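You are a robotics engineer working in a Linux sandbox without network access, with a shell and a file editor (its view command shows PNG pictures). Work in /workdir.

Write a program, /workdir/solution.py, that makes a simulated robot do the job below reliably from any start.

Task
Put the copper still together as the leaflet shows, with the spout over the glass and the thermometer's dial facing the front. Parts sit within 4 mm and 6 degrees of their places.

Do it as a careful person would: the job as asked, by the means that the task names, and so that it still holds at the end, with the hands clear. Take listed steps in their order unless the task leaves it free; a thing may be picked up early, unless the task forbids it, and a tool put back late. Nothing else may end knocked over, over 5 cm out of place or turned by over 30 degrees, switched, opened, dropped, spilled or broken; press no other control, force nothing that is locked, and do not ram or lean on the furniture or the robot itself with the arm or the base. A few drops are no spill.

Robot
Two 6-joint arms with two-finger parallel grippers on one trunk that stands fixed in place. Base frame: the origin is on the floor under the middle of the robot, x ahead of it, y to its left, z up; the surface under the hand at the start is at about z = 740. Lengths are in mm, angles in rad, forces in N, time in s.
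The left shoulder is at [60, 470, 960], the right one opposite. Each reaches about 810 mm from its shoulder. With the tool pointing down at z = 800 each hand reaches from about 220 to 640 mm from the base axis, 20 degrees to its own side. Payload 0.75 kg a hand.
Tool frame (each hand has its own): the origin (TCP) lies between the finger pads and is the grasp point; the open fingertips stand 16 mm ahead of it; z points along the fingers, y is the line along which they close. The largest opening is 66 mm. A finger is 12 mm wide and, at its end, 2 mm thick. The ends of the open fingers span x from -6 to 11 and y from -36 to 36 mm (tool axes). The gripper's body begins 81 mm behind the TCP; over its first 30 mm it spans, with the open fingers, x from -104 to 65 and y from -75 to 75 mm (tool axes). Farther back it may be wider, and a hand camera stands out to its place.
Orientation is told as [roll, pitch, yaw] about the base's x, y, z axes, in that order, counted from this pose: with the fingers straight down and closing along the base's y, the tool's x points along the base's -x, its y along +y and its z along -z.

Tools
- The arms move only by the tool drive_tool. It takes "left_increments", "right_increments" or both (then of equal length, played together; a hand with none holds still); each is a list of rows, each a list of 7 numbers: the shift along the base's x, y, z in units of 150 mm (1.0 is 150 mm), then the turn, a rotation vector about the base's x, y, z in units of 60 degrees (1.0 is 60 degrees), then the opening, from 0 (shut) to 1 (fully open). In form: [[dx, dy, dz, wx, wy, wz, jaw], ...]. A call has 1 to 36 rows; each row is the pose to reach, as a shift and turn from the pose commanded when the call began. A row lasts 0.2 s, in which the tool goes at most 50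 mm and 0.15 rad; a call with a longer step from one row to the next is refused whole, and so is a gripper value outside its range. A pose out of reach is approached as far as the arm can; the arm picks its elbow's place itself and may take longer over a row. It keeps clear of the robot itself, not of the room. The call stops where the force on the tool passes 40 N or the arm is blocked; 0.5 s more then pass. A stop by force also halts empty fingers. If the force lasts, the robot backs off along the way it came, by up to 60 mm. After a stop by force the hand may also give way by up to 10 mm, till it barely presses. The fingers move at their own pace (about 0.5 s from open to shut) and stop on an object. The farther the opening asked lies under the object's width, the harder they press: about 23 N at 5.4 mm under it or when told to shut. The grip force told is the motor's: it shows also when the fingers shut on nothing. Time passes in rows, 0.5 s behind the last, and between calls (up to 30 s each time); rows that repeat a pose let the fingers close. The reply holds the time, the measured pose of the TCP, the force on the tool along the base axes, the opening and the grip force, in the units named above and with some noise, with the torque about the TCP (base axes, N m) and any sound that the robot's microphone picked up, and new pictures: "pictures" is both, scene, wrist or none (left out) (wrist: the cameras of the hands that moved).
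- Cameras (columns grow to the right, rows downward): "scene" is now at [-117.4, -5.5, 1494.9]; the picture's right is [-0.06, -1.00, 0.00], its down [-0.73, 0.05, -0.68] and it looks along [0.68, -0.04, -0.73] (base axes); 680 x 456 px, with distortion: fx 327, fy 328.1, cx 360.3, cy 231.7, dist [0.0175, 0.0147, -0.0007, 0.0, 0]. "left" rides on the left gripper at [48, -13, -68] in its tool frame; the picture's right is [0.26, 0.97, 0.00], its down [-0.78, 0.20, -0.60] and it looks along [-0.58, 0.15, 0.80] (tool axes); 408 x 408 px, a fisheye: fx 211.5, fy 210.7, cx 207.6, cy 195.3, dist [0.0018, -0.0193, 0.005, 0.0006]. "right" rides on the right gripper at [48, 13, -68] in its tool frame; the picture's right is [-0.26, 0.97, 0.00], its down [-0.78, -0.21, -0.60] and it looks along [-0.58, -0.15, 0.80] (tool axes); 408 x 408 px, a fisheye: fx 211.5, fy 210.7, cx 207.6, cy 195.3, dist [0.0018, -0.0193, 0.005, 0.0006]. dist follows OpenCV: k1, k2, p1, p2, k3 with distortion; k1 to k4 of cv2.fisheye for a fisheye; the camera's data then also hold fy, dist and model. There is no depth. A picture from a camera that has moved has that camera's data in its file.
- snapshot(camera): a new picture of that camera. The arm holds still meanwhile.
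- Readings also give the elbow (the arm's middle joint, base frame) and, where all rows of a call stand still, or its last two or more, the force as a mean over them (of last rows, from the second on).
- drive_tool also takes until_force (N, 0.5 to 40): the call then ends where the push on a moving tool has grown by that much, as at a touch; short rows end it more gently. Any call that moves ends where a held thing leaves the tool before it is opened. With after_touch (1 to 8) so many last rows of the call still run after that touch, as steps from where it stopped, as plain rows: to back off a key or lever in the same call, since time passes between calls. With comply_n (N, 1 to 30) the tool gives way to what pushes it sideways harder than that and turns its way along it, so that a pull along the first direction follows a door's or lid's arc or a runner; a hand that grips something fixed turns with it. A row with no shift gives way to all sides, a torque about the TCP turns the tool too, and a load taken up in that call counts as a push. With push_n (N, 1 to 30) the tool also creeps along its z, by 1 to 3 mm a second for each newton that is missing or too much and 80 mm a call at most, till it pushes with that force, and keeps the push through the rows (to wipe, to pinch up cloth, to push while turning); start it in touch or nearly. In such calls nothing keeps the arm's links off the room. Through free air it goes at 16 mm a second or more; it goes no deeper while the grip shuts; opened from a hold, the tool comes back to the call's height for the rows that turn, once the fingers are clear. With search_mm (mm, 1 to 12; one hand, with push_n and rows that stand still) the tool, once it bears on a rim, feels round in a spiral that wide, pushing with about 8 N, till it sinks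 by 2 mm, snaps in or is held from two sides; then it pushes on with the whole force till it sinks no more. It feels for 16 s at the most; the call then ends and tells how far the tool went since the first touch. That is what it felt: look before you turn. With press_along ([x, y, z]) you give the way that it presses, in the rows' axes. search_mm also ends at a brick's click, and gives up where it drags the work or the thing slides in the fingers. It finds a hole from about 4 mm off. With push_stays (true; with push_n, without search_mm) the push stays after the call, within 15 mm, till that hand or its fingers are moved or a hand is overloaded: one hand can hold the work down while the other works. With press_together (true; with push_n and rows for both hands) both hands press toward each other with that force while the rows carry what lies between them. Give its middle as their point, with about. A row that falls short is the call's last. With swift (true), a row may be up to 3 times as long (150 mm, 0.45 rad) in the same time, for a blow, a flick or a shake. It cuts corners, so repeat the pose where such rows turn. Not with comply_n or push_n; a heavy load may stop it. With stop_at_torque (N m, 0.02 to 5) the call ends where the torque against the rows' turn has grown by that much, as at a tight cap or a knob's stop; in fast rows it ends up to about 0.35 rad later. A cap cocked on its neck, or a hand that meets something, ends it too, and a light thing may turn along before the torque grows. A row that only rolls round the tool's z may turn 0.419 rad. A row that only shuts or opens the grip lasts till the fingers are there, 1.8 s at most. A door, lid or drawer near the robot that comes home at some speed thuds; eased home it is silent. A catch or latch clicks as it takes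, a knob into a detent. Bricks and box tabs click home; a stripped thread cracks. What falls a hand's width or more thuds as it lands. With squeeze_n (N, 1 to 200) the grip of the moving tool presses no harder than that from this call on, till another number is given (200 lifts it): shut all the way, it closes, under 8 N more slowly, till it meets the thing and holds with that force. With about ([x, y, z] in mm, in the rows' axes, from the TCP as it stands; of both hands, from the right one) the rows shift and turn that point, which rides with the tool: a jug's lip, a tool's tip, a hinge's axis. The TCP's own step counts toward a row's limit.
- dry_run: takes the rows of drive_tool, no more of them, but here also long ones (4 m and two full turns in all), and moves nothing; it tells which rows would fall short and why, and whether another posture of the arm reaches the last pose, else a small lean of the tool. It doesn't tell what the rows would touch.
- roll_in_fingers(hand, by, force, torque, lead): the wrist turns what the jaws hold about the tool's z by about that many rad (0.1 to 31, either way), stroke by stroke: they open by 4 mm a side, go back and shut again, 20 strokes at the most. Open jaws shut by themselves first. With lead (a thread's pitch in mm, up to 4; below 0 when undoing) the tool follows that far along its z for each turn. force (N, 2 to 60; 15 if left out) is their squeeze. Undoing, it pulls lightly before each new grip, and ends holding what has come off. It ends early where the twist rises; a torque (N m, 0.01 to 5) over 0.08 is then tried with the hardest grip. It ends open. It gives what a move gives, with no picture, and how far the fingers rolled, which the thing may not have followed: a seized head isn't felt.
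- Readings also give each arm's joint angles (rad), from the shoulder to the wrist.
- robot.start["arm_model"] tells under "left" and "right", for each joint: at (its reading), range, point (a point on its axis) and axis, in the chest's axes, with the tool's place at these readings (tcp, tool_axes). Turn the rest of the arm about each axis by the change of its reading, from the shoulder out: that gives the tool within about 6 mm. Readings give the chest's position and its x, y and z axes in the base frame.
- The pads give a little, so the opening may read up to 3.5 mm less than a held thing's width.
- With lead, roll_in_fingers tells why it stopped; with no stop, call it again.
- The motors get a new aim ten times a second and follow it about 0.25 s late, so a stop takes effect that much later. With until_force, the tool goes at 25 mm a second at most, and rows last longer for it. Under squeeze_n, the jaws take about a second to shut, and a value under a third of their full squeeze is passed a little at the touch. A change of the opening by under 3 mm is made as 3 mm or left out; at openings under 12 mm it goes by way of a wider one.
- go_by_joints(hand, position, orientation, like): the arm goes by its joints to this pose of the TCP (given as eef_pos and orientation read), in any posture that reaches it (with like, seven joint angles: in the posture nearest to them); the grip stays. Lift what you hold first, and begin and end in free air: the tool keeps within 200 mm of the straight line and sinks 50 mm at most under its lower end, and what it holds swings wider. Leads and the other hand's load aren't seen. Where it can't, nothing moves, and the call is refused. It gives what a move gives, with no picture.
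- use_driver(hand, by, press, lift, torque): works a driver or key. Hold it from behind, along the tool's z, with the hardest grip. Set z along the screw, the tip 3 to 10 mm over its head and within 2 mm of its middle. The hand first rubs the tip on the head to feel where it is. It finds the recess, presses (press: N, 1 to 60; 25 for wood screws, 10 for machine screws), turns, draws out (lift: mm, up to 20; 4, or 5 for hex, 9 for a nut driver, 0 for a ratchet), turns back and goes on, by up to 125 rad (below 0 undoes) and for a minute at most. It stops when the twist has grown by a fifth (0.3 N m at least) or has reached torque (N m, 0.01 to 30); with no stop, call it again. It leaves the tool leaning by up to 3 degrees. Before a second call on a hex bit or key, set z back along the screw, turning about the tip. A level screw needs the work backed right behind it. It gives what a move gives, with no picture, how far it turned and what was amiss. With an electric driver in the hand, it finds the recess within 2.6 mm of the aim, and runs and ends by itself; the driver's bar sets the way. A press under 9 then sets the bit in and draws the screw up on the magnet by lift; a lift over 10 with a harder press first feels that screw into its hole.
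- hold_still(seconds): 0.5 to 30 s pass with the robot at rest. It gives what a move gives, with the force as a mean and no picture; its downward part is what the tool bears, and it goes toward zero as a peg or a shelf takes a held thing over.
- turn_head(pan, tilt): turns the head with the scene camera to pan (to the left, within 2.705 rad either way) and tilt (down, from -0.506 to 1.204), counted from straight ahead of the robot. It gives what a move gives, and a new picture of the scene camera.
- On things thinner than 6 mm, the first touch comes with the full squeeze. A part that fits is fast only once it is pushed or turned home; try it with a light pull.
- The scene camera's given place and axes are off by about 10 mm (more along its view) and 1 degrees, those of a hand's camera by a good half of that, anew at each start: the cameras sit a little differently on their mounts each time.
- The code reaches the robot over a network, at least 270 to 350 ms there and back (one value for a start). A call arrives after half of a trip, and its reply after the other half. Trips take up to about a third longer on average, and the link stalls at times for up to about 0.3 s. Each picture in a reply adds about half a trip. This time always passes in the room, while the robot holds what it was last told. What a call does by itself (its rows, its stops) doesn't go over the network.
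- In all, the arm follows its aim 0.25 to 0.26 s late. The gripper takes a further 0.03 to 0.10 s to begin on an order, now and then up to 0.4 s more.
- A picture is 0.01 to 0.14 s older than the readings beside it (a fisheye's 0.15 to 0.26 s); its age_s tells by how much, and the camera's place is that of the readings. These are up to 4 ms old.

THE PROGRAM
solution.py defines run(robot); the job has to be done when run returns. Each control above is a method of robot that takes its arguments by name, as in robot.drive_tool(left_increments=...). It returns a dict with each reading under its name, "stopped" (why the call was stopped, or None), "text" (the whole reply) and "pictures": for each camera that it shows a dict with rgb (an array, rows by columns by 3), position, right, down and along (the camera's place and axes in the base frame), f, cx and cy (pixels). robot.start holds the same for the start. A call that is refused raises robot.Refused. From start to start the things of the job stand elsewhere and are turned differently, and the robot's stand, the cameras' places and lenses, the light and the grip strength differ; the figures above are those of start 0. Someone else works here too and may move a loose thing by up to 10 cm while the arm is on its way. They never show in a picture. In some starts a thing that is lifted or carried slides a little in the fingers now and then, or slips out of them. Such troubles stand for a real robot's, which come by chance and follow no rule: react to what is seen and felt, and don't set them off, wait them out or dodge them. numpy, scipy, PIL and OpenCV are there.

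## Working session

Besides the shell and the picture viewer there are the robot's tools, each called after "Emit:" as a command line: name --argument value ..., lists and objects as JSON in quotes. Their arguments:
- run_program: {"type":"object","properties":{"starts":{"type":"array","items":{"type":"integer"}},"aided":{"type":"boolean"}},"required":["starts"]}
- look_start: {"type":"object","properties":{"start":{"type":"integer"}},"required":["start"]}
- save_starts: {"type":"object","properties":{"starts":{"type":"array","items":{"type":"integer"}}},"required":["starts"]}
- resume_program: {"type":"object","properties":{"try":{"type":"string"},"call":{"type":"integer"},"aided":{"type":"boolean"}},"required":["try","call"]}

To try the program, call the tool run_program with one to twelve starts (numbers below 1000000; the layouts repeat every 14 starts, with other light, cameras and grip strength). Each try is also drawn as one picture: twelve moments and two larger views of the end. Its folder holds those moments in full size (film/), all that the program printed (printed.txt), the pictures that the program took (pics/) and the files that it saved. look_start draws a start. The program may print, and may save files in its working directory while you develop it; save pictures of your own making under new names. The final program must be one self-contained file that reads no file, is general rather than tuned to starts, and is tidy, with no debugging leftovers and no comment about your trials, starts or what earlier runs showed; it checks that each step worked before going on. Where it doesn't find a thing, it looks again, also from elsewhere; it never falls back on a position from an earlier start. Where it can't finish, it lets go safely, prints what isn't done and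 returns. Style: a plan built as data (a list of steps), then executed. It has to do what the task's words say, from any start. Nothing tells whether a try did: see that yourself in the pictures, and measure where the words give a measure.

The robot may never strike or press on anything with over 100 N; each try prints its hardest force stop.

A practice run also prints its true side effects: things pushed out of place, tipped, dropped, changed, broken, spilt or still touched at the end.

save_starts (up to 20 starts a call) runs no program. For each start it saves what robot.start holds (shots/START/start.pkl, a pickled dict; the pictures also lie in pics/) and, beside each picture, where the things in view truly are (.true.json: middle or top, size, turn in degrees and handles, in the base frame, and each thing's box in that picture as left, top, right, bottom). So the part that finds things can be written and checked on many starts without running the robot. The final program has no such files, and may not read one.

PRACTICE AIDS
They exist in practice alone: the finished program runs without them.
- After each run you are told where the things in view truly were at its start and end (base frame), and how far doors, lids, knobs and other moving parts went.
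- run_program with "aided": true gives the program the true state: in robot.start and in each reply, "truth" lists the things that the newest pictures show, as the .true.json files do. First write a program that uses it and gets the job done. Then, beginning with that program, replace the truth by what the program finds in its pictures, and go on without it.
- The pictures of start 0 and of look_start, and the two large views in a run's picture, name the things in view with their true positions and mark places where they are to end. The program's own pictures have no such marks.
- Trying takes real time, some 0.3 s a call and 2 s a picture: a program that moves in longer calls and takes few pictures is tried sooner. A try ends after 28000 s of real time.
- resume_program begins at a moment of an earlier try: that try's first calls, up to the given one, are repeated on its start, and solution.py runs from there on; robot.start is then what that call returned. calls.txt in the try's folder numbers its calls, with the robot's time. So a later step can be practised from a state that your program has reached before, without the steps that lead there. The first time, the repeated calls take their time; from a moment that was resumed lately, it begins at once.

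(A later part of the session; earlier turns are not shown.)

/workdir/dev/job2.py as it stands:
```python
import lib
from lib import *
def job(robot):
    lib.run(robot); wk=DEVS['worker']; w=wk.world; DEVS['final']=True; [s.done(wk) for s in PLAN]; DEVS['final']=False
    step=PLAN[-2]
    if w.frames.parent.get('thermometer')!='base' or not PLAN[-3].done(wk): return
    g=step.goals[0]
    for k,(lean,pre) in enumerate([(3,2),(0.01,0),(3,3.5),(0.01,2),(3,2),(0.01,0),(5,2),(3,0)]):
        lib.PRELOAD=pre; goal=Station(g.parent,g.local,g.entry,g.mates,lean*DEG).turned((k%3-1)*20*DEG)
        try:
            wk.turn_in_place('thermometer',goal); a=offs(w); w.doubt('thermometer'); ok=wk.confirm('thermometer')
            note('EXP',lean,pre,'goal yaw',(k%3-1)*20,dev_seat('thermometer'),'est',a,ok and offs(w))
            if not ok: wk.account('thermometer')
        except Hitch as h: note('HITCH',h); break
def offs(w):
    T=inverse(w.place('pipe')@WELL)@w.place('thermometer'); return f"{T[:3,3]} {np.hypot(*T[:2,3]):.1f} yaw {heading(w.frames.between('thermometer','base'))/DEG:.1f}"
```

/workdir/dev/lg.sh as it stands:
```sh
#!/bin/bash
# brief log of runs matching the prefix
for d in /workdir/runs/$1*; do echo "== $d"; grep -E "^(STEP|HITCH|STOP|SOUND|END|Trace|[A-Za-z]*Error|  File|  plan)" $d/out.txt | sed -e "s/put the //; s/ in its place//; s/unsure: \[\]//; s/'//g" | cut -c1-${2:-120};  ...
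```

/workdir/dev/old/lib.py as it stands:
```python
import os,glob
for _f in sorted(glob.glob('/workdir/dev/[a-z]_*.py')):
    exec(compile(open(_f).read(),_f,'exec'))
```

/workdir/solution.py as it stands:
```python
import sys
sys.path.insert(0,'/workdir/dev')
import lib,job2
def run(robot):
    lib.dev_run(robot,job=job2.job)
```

Emit:
run_program --starts '[56,60,68,59,65,61]' --aided true

```text
start 56: the program ran to its end; ended at 1260 s after 590 calls; force stops 0; side effects: none; picture: runs/019_start56/film.png
truly, at the start (base frame, mm): still base middle [359.0, -82.0, 779.0], turned 87.0 degrees; spirit burner middle [326.0, 295.0, 758.0], turned 93.0 degrees; iron trivet middle [711.0, 192.0, 769.0], turned -51.0 degrees; copper pot middle [454.0, 178.0, 784.0], turned 4.0 degrees; onion head middle [617.0, 353.0, 779.0], turned -132.0 degrees; tasting glass middle [383.0, -504.0, 764.0], turned 141.0 degrees; cooling bucket middle [442.0, -356.0, 792.0], turned -63.0 degrees; swan neck pipe middle [643.0, -277.0, 799.0], turned -85.0 degrees; dial thermometer middle [799.0, -394.0, 753.0], turned 160.0 degrees; pipe holder middle [645.0, -305.0, 770.0], turned -85.0 degrees
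truly, at the end (base frame, mm): still base middle [359.0, -82.0, 779.0], turned 87.0 degrees; iron trivet middle [355.0, -164.0, 777.0], turned -33.0 degrees; copper pot middle [355.0, -167.0, 842.0], turned -93.0 degrees; onion head middle [356.0, -167.0, 913.0], turned -102.0 degrees; tasting glass middle [368.0, 49.0, 780.0], turned 17.0 degrees; cooling bucket middle [363.0, -7.0, 864.0], turned 87.0 degrees; swan neck pipe middle [359.0, -97.0, 951.0], turned 88.0 degrees; dial thermometer middle [359.0, -138.0, 1011.0], turned 87.0 degrees

start 60: the program ran to its end; ended at 484 s after 190 calls; force stops 0; side effects: none; picture: runs/019_start60/film.png
truly, at the start (base frame, mm): still base middle [446.0, -23.0, 779.0], turned 174.0 degrees; spirit burner middle [780.0, 299.0, 758.0], turned -91.0 degrees; iron trivet middle [656.0, 232.0, 769.0], turned -97.0 degrees; copper pot middle [482.0, 225.0, 784.0], turned -13.0 degrees; onion head middle [517.0, 395.0, 779.0], turned -128.0 degrees; tasting glass middle [539.0, -379.0, 764.0], turned -66.0 degrees; cooling bucket middle [516.0, -263.0, 792.0], turned 109.0 degrees; swan neck pipe middle [657.0, -292.0, 799.0], turned -92.0 degrees; dial thermometer middle [610.0, -480.0, 746.0], turned -95.0 degrees
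truly, at the end (base frame, mm): still base middle [446.0, -23.0, 779.0], turned 174.0 degrees; spirit burner middle [779.0, 294.0, 758.0], turned -90.0 degrees; iron trivet middle [656.0, 232.0, 769.0], turned -97.0 degrees; copper pot middle [482.0, 225.0, 784.0], turned -13.0 degrees; onion head middle [517.0, 395.0, 779.0], turned -128.0 degrees; tasting glass middle [539.0, -379.0, 764.0], turned -66.0 degrees; cooling bucket middle [516.0, -263.0, 792.0], turned 109.0 degrees; swan neck pipe middle [657.0, -292.0, 799.0], turned -92.0 degrees; dial thermometer middle [610.0, -480.0, 746.0], turned -95.0 degrees
Not done: put the burner in its place
Not done: put the trivet in its place
Not done: put the pot in its place
Not done: put the head in its place
Not done: put the glass in its place
Not done: put the bucket in its place
Not done: put the pipe in its place
Not done: put the thermometer in its place
Not done: check the whole still

start 68: the program ran to its end; ended at 1451 s after 572 calls; force stops 0; side effects: none; picture: runs/019_start68/film.png
truly, at the start (base frame, mm): still base middle [395.0, -114.0, 779.0], turned -59.0 degrees; spirit burner middle [449.0, 331.0, 758.0], turned 42.0 degrees; iron trivet middle [589.0, 178.0, 769.0], turned 26.0 degrees; copper pot middle [383.0, 198.0, 784.0], turned -14.0 degrees; onion head middle [613.0, 396.0, 779.0], turned 125.0 degrees; tasting glass middle [443.0, -387.0, 764.0], turned -40.0 degrees; cooling bucket middle [736.0, -341.0, 792.0], turned -62.0 degrees; swan neck pipe middle [593.0, -219.0, 799.0], turned -91.0 degrees; dial thermometer middle [660.0, -306.0, 746.0], turned -45.0 degrees; pipe holder middle [593.0, -246.0, 770.0], turned -91.0 degrees
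truly, at the end (base frame, mm): still base middle [395.0, -114.0, 779.0], turned -59.0 degrees; iron trivet middle [347.0, -41.0, 777.0], turned 62.0 degrees; copper pot middle [348.0, -43.0, 842.0], turned 123.0 degrees; onion head middle [349.0, -44.0, 913.0], turned -24.0 degrees; tasting glass middle [463.0, -225.0, 780.0], turned 82.0 degrees; cooling bucket middle [435.0, -179.0, 864.0], turned -58.0 degrees; swan neck pipe middle [387.0, -103.0, 951.0], turned -58.0 degrees; dial thermometer middle [363.0, -69.0, 1011.0], turned -59.0 degrees; pipe holder middle [592.0, -246.0, 770.0], turned -91.0 degrees

start 59: the program ran to its end; ended at 1205 s after 515 calls; force stops 0; side effects: none; picture: runs/019_start59/film.png
truly, at the start (base frame, mm): still base middle [481.0, 89.0, 779.0], turned 161.0 degrees; spirit burner middle [552.0, 271.0, 758.0], turned -162.0 degrees; iron trivet middle [581.0, 391.0, 769.0], turned 95.0 degrees; copper pot middle [315.0, 359.0, 784.0], turned -61.0 degrees; onion head middle [756.0, 501.0, 779.0], turned 84.0 degrees; tasting glass middle [500.0, -302.0, 764.0], turned -58.0 degrees; cooling bucket middle [457.0, -133.0, 792.0], turned 96.0 degrees; swan neck pipe middle [613.0, -203.0, 799.0], turned -93.0 degrees; dial thermometer middle [597.0, -479.0, 753.0], turned 87.0 degrees
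truly, at the end (base frame, mm): still base middle [481.0, 89.0, 779.0], turned 161.0 degrees; spirit burner middle [563.0, 61.0, 774.0], turned 180.0 degrees; iron trivet middle [561.0, 57.0, 777.0], turned 161.0 degrees; copper pot middle [562.0, 61.0, 842.0], turned 161.0 degrees; onion head middle [562.0, 61.0, 913.0], turned 34.0 degrees; tasting glass middle [357.0, 132.0, 780.0], turned 180.0 degrees; cooling bucket middle [411.0, 113.0, 864.0], turned 160.0 degrees; swan neck pipe middle [497.0, 83.0, 951.0], turned 161.0 degrees; dial thermometer middle [533.0, 71.0, 1011.0], turned 163.0 degrees; still leaflet middle [812.0, 26.0, 873.0], turned -94.0 degrees

start 65: the program ran to its end; ended at 756 s after 311 calls; force stops 0; side effects: ws dial is still touched; picture: runs/019_start65/film.png
truly, at the start (base frame, mm): still base middle [451.0, -3.0, 779.0], turned -151.0 degrees; spirit burner middle [714.0, 337.0, 758.0], turned -85.0 degrees; iron trivet middle [607.0, 231.0, 769.0], turned 2.0 degrees; copper pot middle [388.0, 275.0, 784.0], turned 6.0 degrees; onion head middle [404.0, 523.0, 779.0], turned -28.0 degrees; tasting glass middle [517.0, -371.0, 764.0], turned -89.0 degrees; cooling bucket middle [323.0, -254.0, 792.0], turned 135.0 degrees; swan neck pipe middle [626.0, -294.0, 799.0], turned -107.0 degrees; dial thermometer middle [642.0, -468.0, 746.0], turned -52.0 degrees; pipe holder middle [618.0, -321.0, 770.0], turned -107.0 degrees
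truly, at the end (base frame, mm): still base middle [451.0, -3.0, 779.0], turned -152.0 degrees; iron trivet middle [528.0, 40.0, 777.0], turned -31.0 degrees; copper pot middle [527.0, 36.0, 842.0], turned -152.0 degrees; onion head middle [527.0, 36.0, 913.0], turned 30.0 degrees; tasting glass middle [337.0, -66.0, 780.0], turned -61.0 degrees; cooling bucket middle [387.0, -41.0, 864.0], turned -148.0 degrees; swan neck pipe middle [465.0, 2.0, 951.0], turned -152.0 degrees; dial thermometer middle [500.0, 20.0, 1011.0], turned -151.0 degrees; still leaflet middle [821.0, -14.0, 873.0], turned -91.0 degrees; pipe holder middle [618.0, -321.0, 770.0], turned -107.0 degrees

start 61: the program ran to its end; ended at 935 s after 388 calls; force stops 0; side effects: ws dial is still touched; picture: runs/019_start61/film.png
truly, at the start (base frame, mm): still base middle [338.0, 20.0, 779.0], turned 90.0 degrees; spirit burner middle [432.0, 481.0, 758.0], turned -16.0 degrees; iron trivet middle [646.0, 229.0, 769.0], turned -7.0 degrees; copper pot middle [457.0, 272.0, 784.0], turned -2.0 degrees; onion head middle [630.0, 454.0, 779.0], turned 133.0 degrees; tasting glass middle [457.0, -381.0, 764.0], turned 151.0 degrees; cooling bucket middle [348.0, -241.0, 792.0], turned 67.0 degrees; swan neck pipe middle [629.0, -219.0, 799.0], turned -72.0 degrees; dial thermometer middle [667.0, -335.0, 778.0], turned -72.0 degrees; pipe holder middle [638.0, -245.0, 770.0], turned -72.0 degrees
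truly, at the end (base frame, mm): still base middle [338.0, 20.0, 779.0], turned 90.0 degrees; iron trivet middle [339.0, -61.0, 777.0], turned -31.0 degrees; copper pot middle [339.0, -65.0, 842.0], turned -91.0 degrees; onion head middle [340.0, -64.0, 914.0], turned 171.0 degrees; tasting glass middle [338.0, 151.0, 780.0], turned 53.0 degrees; cooling bucket middle [339.0, 97.0, 864.0], turned 87.0 degrees; swan neck pipe middle [340.0, 8.0, 952.0], turned 91.0 degrees; dial thermometer middle [341.0, -33.0, 1011.0], turned 67.0 degrees
```

```bash
cd /workdir/dev; for s in 56 68 59 65 61; do echo == $s; ./lg.sh 019_start$s 90 | awk '/plan thermometer/{f=1} f' | grep -v "plan twist" | head -12;  grep -E "^(EXP|HITCH)|^    released" ../runs/019_start$s/out.txt | awk '/^EXP/{print} /^HITCH/{print}' | cut -c1-150; done
```

```text
== 56
  plan thermometer: right cost 14.6 (direct 14.6) width 11.4 swivel 14 tilt 47
STEP c394 t899 check the whole still 
END clock 1259.4 real 1945 cpu 176
HITCH the burner isn't where it was
HITCH the head doesn't go into its place
EXP 3 2 goal yaw -20 true [-53.1   1.2 280. ] yaw -21 tilt 5 est [1.7 0.7 0.2] 1.9 yaw -21.8 [1.7 1.1 0. ] 2.1 yaw -21.6
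EXP 0.01 0 goal yaw 0 true [-54.   -0.8 280. ] yaw -0 tilt 5 est [ 0.2 -0.5  0.4] 0.5 yaw 0.8 [ 1. -1. -0.] 1.4 yaw 1.4
EXP 3 3.5 goal yaw 20 true [-53.   -0.8 280. ] yaw 17 tilt 6 est [1.2 1.  0.3] 1.6 yaw 18.4 [ 2.1 -0.   0.1] 2.1 yaw 17.7
EXP 0.01 2 goal yaw -20 true [-53.1   0.2 280. ] yaw -22 tilt 4 est [0.8 1.2 0.3] 1.4 yaw -22.8 [ 1.1  1.2 -0.2] 1.7 yaw -22.4
EXP 3 2 goal yaw 0 true [-53.1   0.2 280. ] yaw -0 tilt 5 est [1.  2.6 0.2] 2.8 yaw -0.6 [ 1.3  2.4 -0.6] 2.7 yaw 0.8
EXP 0.01 0 goal yaw 20 true [-54.1   0.2 280. ] yaw 19 tilt 6 est [-0.3  3.2  0.4] 3.2 yaw 19.5 [ 0.4  3.  -0.4] 3.0 yaw 20.3
EXP 5 2 goal yaw -20 true [-56.1   0.1 280. ] yaw -20 tilt 4 est [ 0.6  2.2 -0.1] 2.3 yaw -20.0 [-0.2  2.5  0.2] 2.5 yaw -21.1
EXP 3 0 goal yaw 0 true [-55.9  -2.9 280. ] yaw -0 tilt 5 est [-2.1 -0.6  0.2] 2.2 yaw 1.4 [-2.  -1.1 -0.4] 2.3 yaw 2.0
== 68
  plan thermometer: right cost 25.7 (direct inf) width 33.4 swivel -14 tilt 12
HITCH the thermometer cant be set down in this grip
STEP c278 t728 thermometer unsure: [thermometer]
  plan thermometer: right cost 7.5 (direct 7.5) width 33.4 swivel 0 tilt 29
STEP c378 t1084 check the whole still 
END clock 1450.1 real 2065 cpu 220
HITCH the burner isn't where it was
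HITCH the thermometer can't be set down in this grip
EXP 3 2 goal yaw -20 true [-54.   -2.5 280. ] yaw -19 tilt 3 est [-0.4  1.6  0.1] 1.7 yaw -19.4 [-1.   1.3 -0.3] 1.6 yaw -20.2
EXP 0.01 0 goal yaw 0 true [-55.1  -4.3 280. ] yaw -0 tilt 6 est [-2.1 -1.9  0.4] 2.9 yaw 0.3 [-2.5 -3.   0.3] 3.9 yaw 0.2
EXP 3 3.5 goal yaw 20 true [-53.5  -1.7 280. ] yaw 20 tilt 0 est [ 0.7 -0.8  0.2] 1.0 yaw 20.3 [ 0.1 -0.3  0.5] 0.3 yaw 18.9
EXP 0.01 2 goal yaw -20 true [-54.9  -2.  280. ] yaw -20 tilt 6 est [-2.4 -1.   0.3] 2.6 yaw -20.1 [-3.1  0.2 -0.1] 3.1 yaw -20.2
EXP 3 2 goal yaw 0 true [-53.7  -3.9 280. ] yaw 3 tilt 3 est [-0.8 -1.7  0.4] 1.9 yaw 2.0 [-0.9 -2.4  0.3] 2.5 yaw 2.1
EXP 0.01 0 goal yaw 20 true [-54.5  -3.4 280. ] yaw 19 tilt 6 est [-1.1 -2.6  0.2] 2.9 yaw 17.6 [-1.5 -2.9  0.5] 3.3 yaw 18.3
EXP 5 2 goal yaw -20 true [-54.5  -3.4 280. ] yaw -22 tilt 6 est [-1.8 -3.6  0.3] 4.0 yaw -21.3 [-1.8 -2.6  0.1] 3.2 yaw -21.2
EXP 3 0 goal yaw 0 true [-55.1  -4.3 280. ] yaw -0 tilt 6 est [-2.7 -2.7  0.3] 3.8 yaw 0.7 [-2.5 -3.4  0.4] 4.2 yaw 0.6
== 59
  plan thermometer: right cost 7.0 (direct 7.0) width 11.4 swivel 0 tilt 9
STEP c267 t672 thermometer 
STEP c293 t738 check the whole still 
END clock 1203.9 real 1761 cpu 149
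EXP 3 2 goal yaw -20 true [-54.1   0.4 280. ] yaw -18 tilt 4 est [3.  1.4 0.2] 3.2 yaw -17.7 [-0.   1.5  0.2] 1.5 yaw -16.8
EXP 0.01 0 goal yaw 0 true [-54.7  -0.9 280. ] yaw 0 tilt 3 est [-1.2 -0.5  0.2] 1.3 yaw -0.1 [-1.7  0.6 -0.2] 1.8 yaw 0.9
EXP 3 3.5 goal yaw 20 true [-55.3  -2.1 280. ] yaw 16 tilt 6 est [-0.4 -2.8  2.5] 2.8 yaw 17.2 [ 0.2 -2.9  0. ] 2.9 yaw 16.5
EXP 0.01 2 goal yaw -20 true [-54.7  -0.9 280. ] yaw -22 tilt 5 est [ 0.7 -0.8  0.1] 1.0 yaw -18.1 [-0.3 -0.8 -0.8] 0.9 yaw -20.9
EXP 3 2 goal yaw 0 true [-51.9   0.1 280. ] yaw 2 tilt 6 est [ 3.1 -0.  -0. ] 3.1 yaw -0.8 [ 2.   0.7 -1. ] 2.2 yaw -0.8
EXP 0.01 0 goal yaw 20 true [-53.1   0.7 280. ] yaw 20 tilt 6 est [1.7 1.9 0.3] 2.6 yaw 20.8 [ 2.4  0.7 -0.3] 2.5 yaw 20.4
EXP 5 2 goal yaw -20 true [-55.3  -2.1 280. ] yaw -18 tilt 6 est [ 3.6 -1.9  0.1] 4.1 yaw -20.3 [ 1.9 -1.3 -0.2] 2.3 yaw -19.1
EXP 3 0 goal yaw 0 true [-55.    0.1 280. ] yaw 2 tilt 6 est [ 2.8 -0.2  0. ] 2.8 yaw -0.6 [ 2.6  0.1 -0.1] 2.6 yaw -2.0
== 65
  plan thermometer: right cost 8.0 (direct 8.0) width 33.4 swivel 0 tilt 32
STEP c287 t689 check the whole still 
HITCH the place for the thermometer doesnt show
END clock 755.4 real 1037 cpu 104
HITCH the burner isn't where it was
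HITCH the place for the thermometer doesn't show
== 61
  plan thermometer: right cost 3.1 (direct 3.1) width 11.4 swivel 14 tilt 31
STEP c285 t728 check the whole still 
HITCH the place for the thermometer doesnt show
END clock 934.1 real 1361 cpu 126
HITCH the burner isn't where it was
EXP 3 2 goal yaw -20 true [-57.   0. 280.] yaw -21 tilt 6 est [-3.2  4.  -0.3] 5.1 yaw -19.9 [-2.6  3.2 -0.6] 4.2 yaw -21.5
EXP 0.01 0 goal yaw 0 true [-56.  -1. 280.] yaw -3 tilt 4 est [-3.9  0.1  0.1] 3.9 yaw -0.5 [-2.5  0.3 -0.5] 2.6 yaw -1.2
EXP 3 3.5 goal yaw 20 true [-56.   0. 280.] yaw 18 tilt 3 est [-1.9  0.6  0.3] 2.0 yaw 18.3 [-1.7  0.7  0. ] 1.8 yaw 19.9
HITCH the place for the thermometer doesn't show
```

```bash
cd /workdir/dev && for s in 56 68 59; do echo == $s; awk '/STEP.*check the whole/{f=1} f' ../runs/019_start$s/out.txt | python3 -c "
import sys,re
out=[]
for l in sys.stdin:
    if l.startswith('    to '): out.append('T'+l.split()[-1])
    elif 'released' in l: out.append('R'+l.split()[-1])
    elif 'confirm therm' in l: out.append('c'+l.split('/')[-1].strip())
    elif l.startswith('    approach 28'): out.append('|')
    elif l.startswith('EXP'): out.append('('+' '.join(l.split()[1:3])+')\n')
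    elif l.startswith('   #') and 'thermometer [' in l and out and out[-1]=='|': out.append('a'+l.split('/')[-1].strip())
print(' '.join(out))
"; done
```

```text
== 56
| a6 T5 T5 R5 c5 c5 (3 2)
 | a5 T3 T1 R5 c5 c5 (0.01 0)
 | a5 T6 T7 R6 c6 c6 (3 3.5)
 | a6 T3 T3 R4 c4 c4 (0.01 2)
 | a4 T7 T7 R5 c5 c5 (3 2)
 | a5 T1 T2 R6 c6 c6 (0.01 0)
 | a6 T8 T7 R4 c4 c4 (5 2)
 | a4 T2 T2 R5 c5 c5 (3 0)

== 68
| a6 T3 T4 R3 c3 c3 (3 2)
 | a3 T5 T4 R6 c6 c6 (0.01 0)
 | a6 T2 T2 R0 c0 c0 (3 3.5)
 | a0 T3 T2 R6 c6 c6 (0.01 2)
 | a6 T3 T2 R3 c3 c3 (3 2)
 | a3 T3 T4 R6 c6 c6 (0.01 0)
 | a6 T2 T2 R6 c6 c6 (5 2)
 | a6 T4 T4 R6 c6 c6 (3 0)

== 59
| a0 T1 T1 R4 c4 c4 c4 c4 (3 2)
 | a4 T5 T3 R3 c3 c3 c3 (0.01 0)
 | a3 T1 T1 R6 c6 c6 c6 (3 3.5)
 | a6 T4 T3 R5 c5 c5 (0.01 2)
 | a5 T6 T6 R6 c6 c6 (3 2)
 | a6 T3 T4 R6 c6 c6 c6 (0.01 0)
 | a6 T7 T7 R6 c6 c6 (5 2)
 | a6 T3 T4 R6 c6 c6 (3 0)
```

```bash
cd /workdir/dev && awk '/plan burner/{f=1} f' ../runs/019_start60/out.txt | grep -vE "^   #|check" | cut -c1-150 | head -34; for s in 65 61; do grep -B3 "HITCH the place for the th" ../runs/019_start$s/out.txt | cut -c1-180; done
```

```text
  plan burner: left cost 14.6 (direct 14.6) width 9.5 swivel 0 tilt 48
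    approach 28: off 51.7 mm 0.5 deg [ -2.2  -0.6 -51.6]
    approach 0: off 26.1 mm 0.4 deg [  1.4   0.2 -26.1]
    approach 0: off 1.6 mm 0.6 deg [-1.5 -0.3  0.4]
    closed: width 13.7 of 9.5, grip off [-1.2 -0.   0.3  0.1 -0.2  0.1]
HITCH the fingers missed the burner
STEP c72 t240 put the burner in its place unsure: ['burner']
    confirm burner: seen True moved 0.2 0.0 settled True [-7.2  1.  -0. ] yaw -0.0 tilt 0.1/0
  plan burner: left cost 8.5 (direct 8.5) width 9.5 swivel 0 tilt 48
    approach 28: off 52.8 mm 0.3 deg [  1.1   0.4 -52.7]
    approach 0: off 26.4 mm 0.4 deg [  1.4   1.4 -26.3]
    approach 0: off 1.3 mm 0.2 deg [ 1.1 -0.5 -0.6]
    closed: width 13.7 of 9.5, grip off [ 0.7 -0.  -0.7 -0.4 -0.1  0.1]
HITCH the fingers missed the burner
STEP c85 t266 put the burner in its place unsure: ['burner']
    confirm burner: seen True moved 0.1 0.0 settled True [-7.3  2.   0. ] yaw -0.0 tilt 0.1/0
  plan burner: left cost 8.5 (direct 8.5) width 9.5 swivel 0 tilt 48
    approach 28: off 51.7 mm 0.1 deg [ -0.    0.5 -51.7]
    approach 0: off 28.9 mm 0.1 deg [  1.4   0.5 -28.8]
    approach 0: off 1.1 mm 0.4 deg [0.4 0.3 0.9]
    closed: width 13.7 of 9.5, grip off [-0.1  0.   0.8 -0.2 -0.  -0. ]
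HITCH the fingers missed the burner
STEP c98 t293 put the burner in its place unsure: ['burner']
    confirm burner: seen True moved 0.0 0.0 settled True [-7.4  2.   0. ] yaw -0.0 tilt 0.2/0
  plan burner: left cost 8.5 (direct 8.5) width 9.5 swivel 0 tilt 48
    approach 28: off 51.2 mm 0.2 deg [  0.1   0.5 -51.2]
    approach 0: off 28.6 mm 0.2 deg [  2.4   0.6 -28.5]
    approach 0: off 1.3 mm 0.4 deg [-0.7  0.6  1. ]
    closed: width 13.7 of 9.5, grip off [-1.  -0.   0.8  0.  -0.2  0.3]
HITCH the fingers missed the burner
STEP c111 t319 put the burner in its place unsure: ['burner']
    confirm burner: seen True moved 0.1 0.0 settled True [-7.5  2.9  0.1] yaw -0.0 tilt 0.2/0
  plan burner: left cost 8.5 (direct 8.5) width 9.5 swivel 0 tilt 48
    approach 28: off 50.6 mm 0.1 deg [ -0.4   0.7 -50.6]
    approach 0: off 1.3 mm 0.4 deg [-0.9  0.1  1. ]
    closed: width 11.0 of 11.4, grip off [-1.3  0.   0.8 -0.1 -0.2 -0.1]
   #123 c311 r ther 0.64/1.0 pot 0.73/0.2 head 0.67/0.2 hold 0.66/0.1 thermometer [ 0.4 -2.3  0.8] yaw 0.5 tilt 4.0/3
HITCH the place for the thermometer doesn't show
   #154 c386 r ther 0.69/0.4 pipe 0.38/1.1 base 0.85/0.8 pot 0.56/0.2 buck 0.55/0.5~ head 0.74/0.5 hold 0.89/0.5 thermometer [-1.9 -4.8  1.9] yaw 2.5 tilt 0.4/6
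    to 3.0 0.0 off [-1.5 -2.6  5.1] [-5.9, -10.2, -4.6] true [-54.  -1. 284.] yaw -23 tilt 6
   #155 c388 r ther 0.65/0.4 PIPE! 0.21/0.9 base 0.87/0.3 pot 0.60/0.9 buck 0.70/0.4~ head 0.61/1.1 hold 0.89/0.1 thermometer [-1.2 -4.3  1.8] yaw 2.4 tilt 0.5/4
HITCH the place for the thermometer doesn't show
```

```bash
cd /workdir/dev && awk '/plan head/{f=1} f' ../runs/019_start56/out.txt | grep -vE "^   #|check|jump" | cut -c1-130 | head -26; awk '/plan thermometer/{f=1} f' ../runs/019_start68/out.txt | grep -vE "check|dial m" | cut -c1-170 | head -18
```

```text
  plan head: left cost 1.9 (direct 1.9) width 21 swivel 0 tilt 48
    approach 28: off 50.5 mm 0.4 deg [  0.4   0.2 -50.5]
    approach 0: off 28.3 mm 0.2 deg [  0.5   1.  -28.3]
    approach 0: off 1.5 mm 0.2 deg [ 0.7 -0.1 -1.3]
    closed: width 22.0 of 21, grip off [-0.   0.  -0.3  0.2  0.   0.2]
  to base [-85.   0. 134.] 180
    to 18 [ 0. -0. -0.] off [ 5.9 -8.1 15.1] [0.9, -1.9, 2.0] true [-86.1  -0.5 148.5] yaw 47 tilt 0
    to 18 [ 0. -0. -0.] off [ 0.7 -0.6 15.7] [5.7, -13.9, -1.0] true [-79.4   5.9 149.5] yaw 47 tilt 0
    to 6 [ 0. -0. -0.] off [ 1.7 -5.2 13.1] [3.3, -7.5, 9.5] true [-82.4   5.7 146.5] yaw 46 tilt 1
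    to 18 [ 0. -0. -0.] off [-0.5 -0.5 17.6] [3.6, -9.0, -3.1] true [-78.5   7.9 151.5] yaw 46 tilt 2
    to 6 [ 0. -0. -0.] off [ 1.9 -1.8 13.3] [2.4, -3.9, 8.2] true [-78.4   4.9 146.5] yaw 46 tilt 1
    to 18 [ 0.8 -1.3 -0. ] off [ 0.2 -1.  13.8] [-3.7, 10.9, -2.1] true [-78.4   5.9 146.5] yaw 46 tilt 2
    to 18 [ 0.8 -1.3 -0. ] off [-1.2 -1.3 16. ] [3.4, -9.4, -2.3] true [-79.5   7.8 149.5] yaw 46 tilt 2
    to 6 [ 0.8 -1.3 -0. ] off [ 2.7 -2.  13.1] [1.6, -2.2, 7.8] true [-78.4   4.9 146.5] yaw 45 tilt 3
    to 18 [-0.8  1.3  0. ] off [-2.7  1.  17.3] [5.0, -11.3, -3.2] true [-76.6   9.  150.5] yaw 45 tilt 3
    to 6 [-0.8  1.3  0. ] off [ 2.1 -0.1 13.5] [0.8, -3.7, 8.7] true [-77.4   5.  146.5] yaw 45 tilt 3
    to 18 [ 0. -0. -0.] off [ 0.8  0.3 16.6] [3.3, -6.0, -3.5] true [-77.4   6.  149.5] yaw 44 tilt 3
    to 6 [ 0. -0. -0.] off [-0.2 -1.4 13.7] [0.9, -0.7, 5.7] true [-78.5   6.9 146.5] yaw 45 tilt 2
    to 18 [ 1.6 -2.5 -0. ] off [ 0.2 -4.5 19. ] [-5.3, 11.2, -2.4] true [-82.4   5.7 152.5] yaw 44 tilt 2
    to 6 [ 1.6 -2.5 -0. ] off [ 3.4 -5.6 13.2] [2.2, -8.7, 9.6] true [-81.3   3.7 146.5] yaw 44 tilt 3
    to 18 [-1.6  2.5  0. ] off [-0.9  4.5 17.8] [5.3, -10.7, -2.7] true [-72.6   9.2 150.5] yaw 43 tilt 4
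    to 6 [-1.6  2.5  0. ] off [-1.7 -1.1 14.1] [-0.1, 0.1, 4.9] true [-77.6  10.  146.5] yaw 43 tilt 3
    to 18 [ 0.8 -1.3 -0. ] off [ 0.4 -1.6 16.6] [-4.1, 10.4, -2.5] true [-78.5   6.9 149.5] yaw 43 tilt 4
    to 6 [ 0.8 -1.3 -0. ] off [ 2.1 -3.7 13.7] [0.6, -3.6, 6.8] true [-80.4   5.8 146.5] yaw 43 tilt 3
    to 18 [-0.8  1.3  0. ] off [ 0.2  2.4 18.4] [4.5, -11.2, -2.2] true [-74.5   7.1 150.5] yaw 42 tilt 5
    to 6 [-0.8  1.3  0. ] off [ 0.9 -0.5 14. ] [1.8, -2.1, 6.5] true [-76.5   7.  146.5] yaw 42 tilt 4
  plan thermometer: right cost 25.7 (direct inf) width 33.4 swivel -14 tilt 12
   #104 c269 r righ 0.89/0.5 hold 0.40/1.1~ ther 0.67/0.6 thermometer [ 7.  -2.2 -0.4] yaw 0.0 tilt 90.0/90
    approach 28: off 52.4 mm 0.3 deg [ -1.8  -1.1 -52.3]
   #105 c271 r righ 0.86/0.5 HOLD! 0.13/0.4 ther 0.65/0.4 thermometer [ 7.  -2.2 -0.4] yaw 0.2 tilt 90.0/90
    approach 0: off 28.3 mm 0.3 deg [  1.2   0.6 -28.3]
      jump thermometer 0.61 1.5 -> 0.76 [-0.8 -1.8 -0.8 -2.7 -1.  -1.9]
   #106 c273 r righ 0.80/0.4 HOLD! 0.09/0.6 ther 0.76/0.8 thermometer [ 6.  -2.3  1.7] yaw 1.2 tilt 92.7/90
    approach 0: off 2.5 mm 3.4 deg [ 1.2 -0.1  2.2]
   #107 c275 r righ 0.81/0.4 HOLD! 0.13/0.6 ther 0.73/0.5 thermometer [ 5.9 -2.3  1.9] yaw 1.2 tilt 93.0/90
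    approach 0: off 1.9 mm 0.4 deg [ 1.6  1.  -0.1]
    closed: width 33.1 of 33.4, grip off [ 1.9 -0.   0.3 -0.1 -0.5 -0.1]
   #108 c278 r ther 0.71/2.4 HOLD! 0.12/0.4 thermometer [ 6.6 -2.5  0.3] yaw 0.6 tilt 87.8/90
HITCH the thermometer can't be set down in this grip
STEP c278 t728 put the thermometer in its place unsure: ['thermometer']
   #109 c279 r ther 0.72/0.3 HOLD! 0.12/0.4 thermometer [ 6.  -2.3 -0. ] yaw 0.7 tilt 87.5/90
   #110 c285 r righ 0.85/0.4 pipe 0.61/1.5 base 0.62/0.5 buck 0.80/0.5 pot 0.61/0.6 hold 0.72/0.4 head 0.80/0.2 TRIV! 0.05/0.0 glas 0.59/0.4 base [ 7.  -1.3  0.7] yaw 0.4
    confirm base: seen True moved 0.3 179.8 settled True [ 7.2 -1.   0.5] yaw -179.9 tilt 0.0/0
   #111 c289 l left 0.89/0.3 base 0.35/0.3 BUCK! 0.03/0.4 PIPE! 0.09/1.6 hold 0.77/0.3 POT! 0.08/0.4 TRIV! 0.16/0.5 HEAD! 0.05/0.1 base [ 7.1 -1.1  0.5] yaw -179.8 tilt 0
```

```bash
cd /workdir; ls -la dev; wc -l dev/[a-z]_*.py; cat dev/stub.sh
```

```text
total 42952
drwxr-xr-x 4 agent agent     4096 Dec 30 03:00 .
drwxr-xr-x 7 agent agent     4096 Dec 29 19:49 ..
drwxr-xr-x 2 agent agent     4096 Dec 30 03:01 __pycache__
-rw-r--r-- 1 agent agent     3070 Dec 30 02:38 a_geo.py
-rw-r--r-- 1 agent agent   103082 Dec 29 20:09 arm5.pkl
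-rw-r--r-- 1 agent agent    11641 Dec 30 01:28 b_mesh.py
-rw-r--r-- 1 agent agent     8592 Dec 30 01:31 c_pic.py
-rw-r--r-- 1 agent agent    31784 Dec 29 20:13 cal.pkl
-rw-r--r-- 1 agent agent     7459 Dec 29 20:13 cal.py
-rw-r--r-- 1 agent agent     7318 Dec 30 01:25 cal2.py
-rw-r--r-- 1 agent agent      500 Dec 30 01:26 cal_base.json
-rw-r--r-- 1 agent agent      406 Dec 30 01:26 cal_bucket.json
-rw-r--r-- 1 agent agent      176 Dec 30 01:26 cal_burner.json
-rw-r--r-- 1 agent agent      282 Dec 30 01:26 cal_head.json
-rw-r--r-- 1 agent agent      175 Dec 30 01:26 cal_holder.json
-rw-r--r-- 1 agent agent      540 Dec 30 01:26 cal_pipe.json
-rw-r--r-- 1 agent agent      382 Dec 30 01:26 cal_pot.json
-rw-r--r-- 1 agent agent      101 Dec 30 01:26 cal_thermometer.json
-rw-r--r-- 1 agent agent      177 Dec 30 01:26 cal_trivet.json
-rw-r--r-- 1 agent agent     1225 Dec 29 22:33 crop.py
-rw-r--r-- 1 agent agent    11704 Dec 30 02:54 d_parts.py
-rw-r--r-- 1 agent agent     8658 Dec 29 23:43 e_arm.py
-rw-r--r-- 1 agent agent      262 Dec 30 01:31 ed.py
-rw-r--r-- 1 agent agent     6854 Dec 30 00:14 f_track.py
-rw-r--r-- 1 agent agent      872 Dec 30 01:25 flat.py
-rw-r--r-- 1 agent agent      561 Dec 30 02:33 fo.py
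-rw-r--r-- 1 agent agent     9115 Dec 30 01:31 g_find.py
-rw-r--r-- 1 agent agent    19619 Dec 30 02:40 h_world.py
-rw-r--r-- 1 agent agent    16409 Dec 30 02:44 i_plan.py
-rw-r--r-- 1 agent agent    17855 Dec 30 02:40 j_act.py
-rw-r--r-- 1 agent agent     1717 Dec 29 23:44 job1.py
-rw-r--r-- 1 agent agent      994 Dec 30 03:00 job2.py
-rw-r--r-- 1 agent agent     5073 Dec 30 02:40 k_run.py
-rw-r--r-- 1 agent agent     1567 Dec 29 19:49 kin.py
-rwxr-xr-x 1 agent agent      277 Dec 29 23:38 lg.sh
-rw-r--r-- 1 agent agent     7431 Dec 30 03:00 lib.py
-rw-r--r-- 1 agent agent      412 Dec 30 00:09 mkth.py
-rw-r--r-- 1 agent agent      839 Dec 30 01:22 mkviews.py
drwxr-xr-x 2 agent agent     4096 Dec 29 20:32 old
-rw-r--r-- 1 agent agent     1892 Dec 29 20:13 par.json
-rw-r--r-- 1 agent agent     6972 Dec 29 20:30 par.py
-rw-r--r-- 1 agent agent      833 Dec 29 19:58 sheet.py
-rw-r--r-- 1 agent agent      545 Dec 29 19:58 sheet2.py
-rwxr-xr-x 1 agent agent      217 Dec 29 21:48 stub.sh
-rw-r--r-- 1 agent agent      377 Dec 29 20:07 t1.py
-rw-r--r-- 1 agent agent      755 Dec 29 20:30 t10.py
-rw-r--r-- 1 agent agent      813 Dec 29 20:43 t11.py
-rw-r--r-- 1 agent agent     1805 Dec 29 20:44 t12.py
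-rw-r--r-- 1 agent agent      904 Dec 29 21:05 t13.py
-rw-r--r-- 1 agent agent     1007 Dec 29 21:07 t14.py
-rw-r--r-- 1 agent agent      598 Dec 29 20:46 t15.py
-rw-r--r-- 1 agent agent     2191 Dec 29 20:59 t16.py
-rw-r--r-- 1 agent agent     1492 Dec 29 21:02 t17.py
-rw-r--r-- 1 agent agent     1010 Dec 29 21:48 t18.py
-rw-r--r-- 1 agent agent      484 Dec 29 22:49 t19.py
-rw-r--r-- 1 agent agent      871 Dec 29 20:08 t2.py
-rw-r--r-- 1 agent agent     1417 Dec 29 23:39 t20.py
-rw-r--r-- 1 agent agent     2373 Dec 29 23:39 t21.py
-rw-r--r-- 1 agent agent     1111 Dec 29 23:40 t22.py
-rw-r--r-- 1 agent agent     2178 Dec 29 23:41 t23.py
-rw-r--r-- 1 agent agent     2164 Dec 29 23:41 t24.py
-rw-r--r-- 1 agent agent      559 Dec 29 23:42 t25.py
-rw-r--r-- 1 agent agent      873 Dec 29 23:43 t26.py
-rw-r--r-- 1 agent agent      879 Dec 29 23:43 t27.py
-rw-r--r-- 1 agent agent      650 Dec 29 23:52 t28.py
-rw-r--r-- 1 agent agent     2929 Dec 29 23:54 t29.py
-rw-r--r-- 1 agent agent      859 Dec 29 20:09 t3.py
-rw-r--r-- 1 agent agent      834 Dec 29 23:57 t30.py
-rw-r--r-- 1 agent agent      677 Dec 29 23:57 t31.py
-rw-r--r-- 1 agent agent     1187 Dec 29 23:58 t32.py
-rw-r--r-- 1 agent agent     1894 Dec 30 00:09 t33.py
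-rw-r--r-- 1 agent agent      915 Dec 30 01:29 t34.py
-rw-r--r-- 1 agent agent      448 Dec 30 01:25 t35.py
-rw-r--r-- 1 agent agent      581 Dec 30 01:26 t36.py
-rw-r--r-- 1 agent agent      979 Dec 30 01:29 t37.py
-rw-r--r-- 1 agent agent     1957 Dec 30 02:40 t38.py
-rw-r--r-- 1 agent agent     1164 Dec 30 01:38 t39.py
-rw-r--r-- 1 agent agent     1798 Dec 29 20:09 t4.py
-rw-r--r-- 1 agent agent      272 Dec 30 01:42 t40.py
-rw-r--r-- 1 agent agent     1428 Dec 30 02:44 t41.py
-rw-r--r-- 1 agent agent     1203 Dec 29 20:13 t5.py
-rw-r--r-- 1 agent agent      450 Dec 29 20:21 t6.py
-rw-r--r-- 1 agent agent     1178 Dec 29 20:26 t7.py
-rw-r--r-- 1 agent agent     1602 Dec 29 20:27 t8.py
-rw-r--r-- 1 agent agent      145 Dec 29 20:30 t9.py
-rw-r--r-- 1 agent agent 38650256 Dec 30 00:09 th.pkl
-rw-r--r-- 1 agent agent      564 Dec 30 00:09 th.py
-rw-r--r-- 1 agent agent     1265 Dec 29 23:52 thermo.py
-rw-r--r-- 1 agent agent      897 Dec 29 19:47 unfish.py
-rw-r--r-- 1 agent agent  4696673 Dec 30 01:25 views.pkl
-rw-r--r-- 1 agent agent      424 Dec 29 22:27 vs.py
-rw-r--r-- 1 agent agent      587 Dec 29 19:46 x1.py
-rw-r--r-- 1 agent agent     4512 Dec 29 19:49 xl.py
-rw-r--r-- 1 agent agent     1622 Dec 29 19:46 xlib.py
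-rw-r--r-- 1 agent agent     1477 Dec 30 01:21 zo.py
   127 dev/a_geo.py
   237 dev/b_mesh.py
   147 dev/c_pic.py
   209 dev/d_parts.py
   160 dev/e_arm.py
   131 dev/f_track.py
   161 dev/g_find.py
   332 dev/h_world.py
   279 dev/i_plan.py
   336 dev/j_act.py
   124 dev/k_run.py
  2243 total
#!/bin/bash
# usage: stub.sh [resume file]
R=None; [ -n "$1" ] && R="'$1'"
cat > /workdir/solution.py <<EOF
import sys
sys.path.insert(0,'/workdir/dev')
import lib
def run(robot):
    lib.dev_run(robot,resume=$R)
EOF
```

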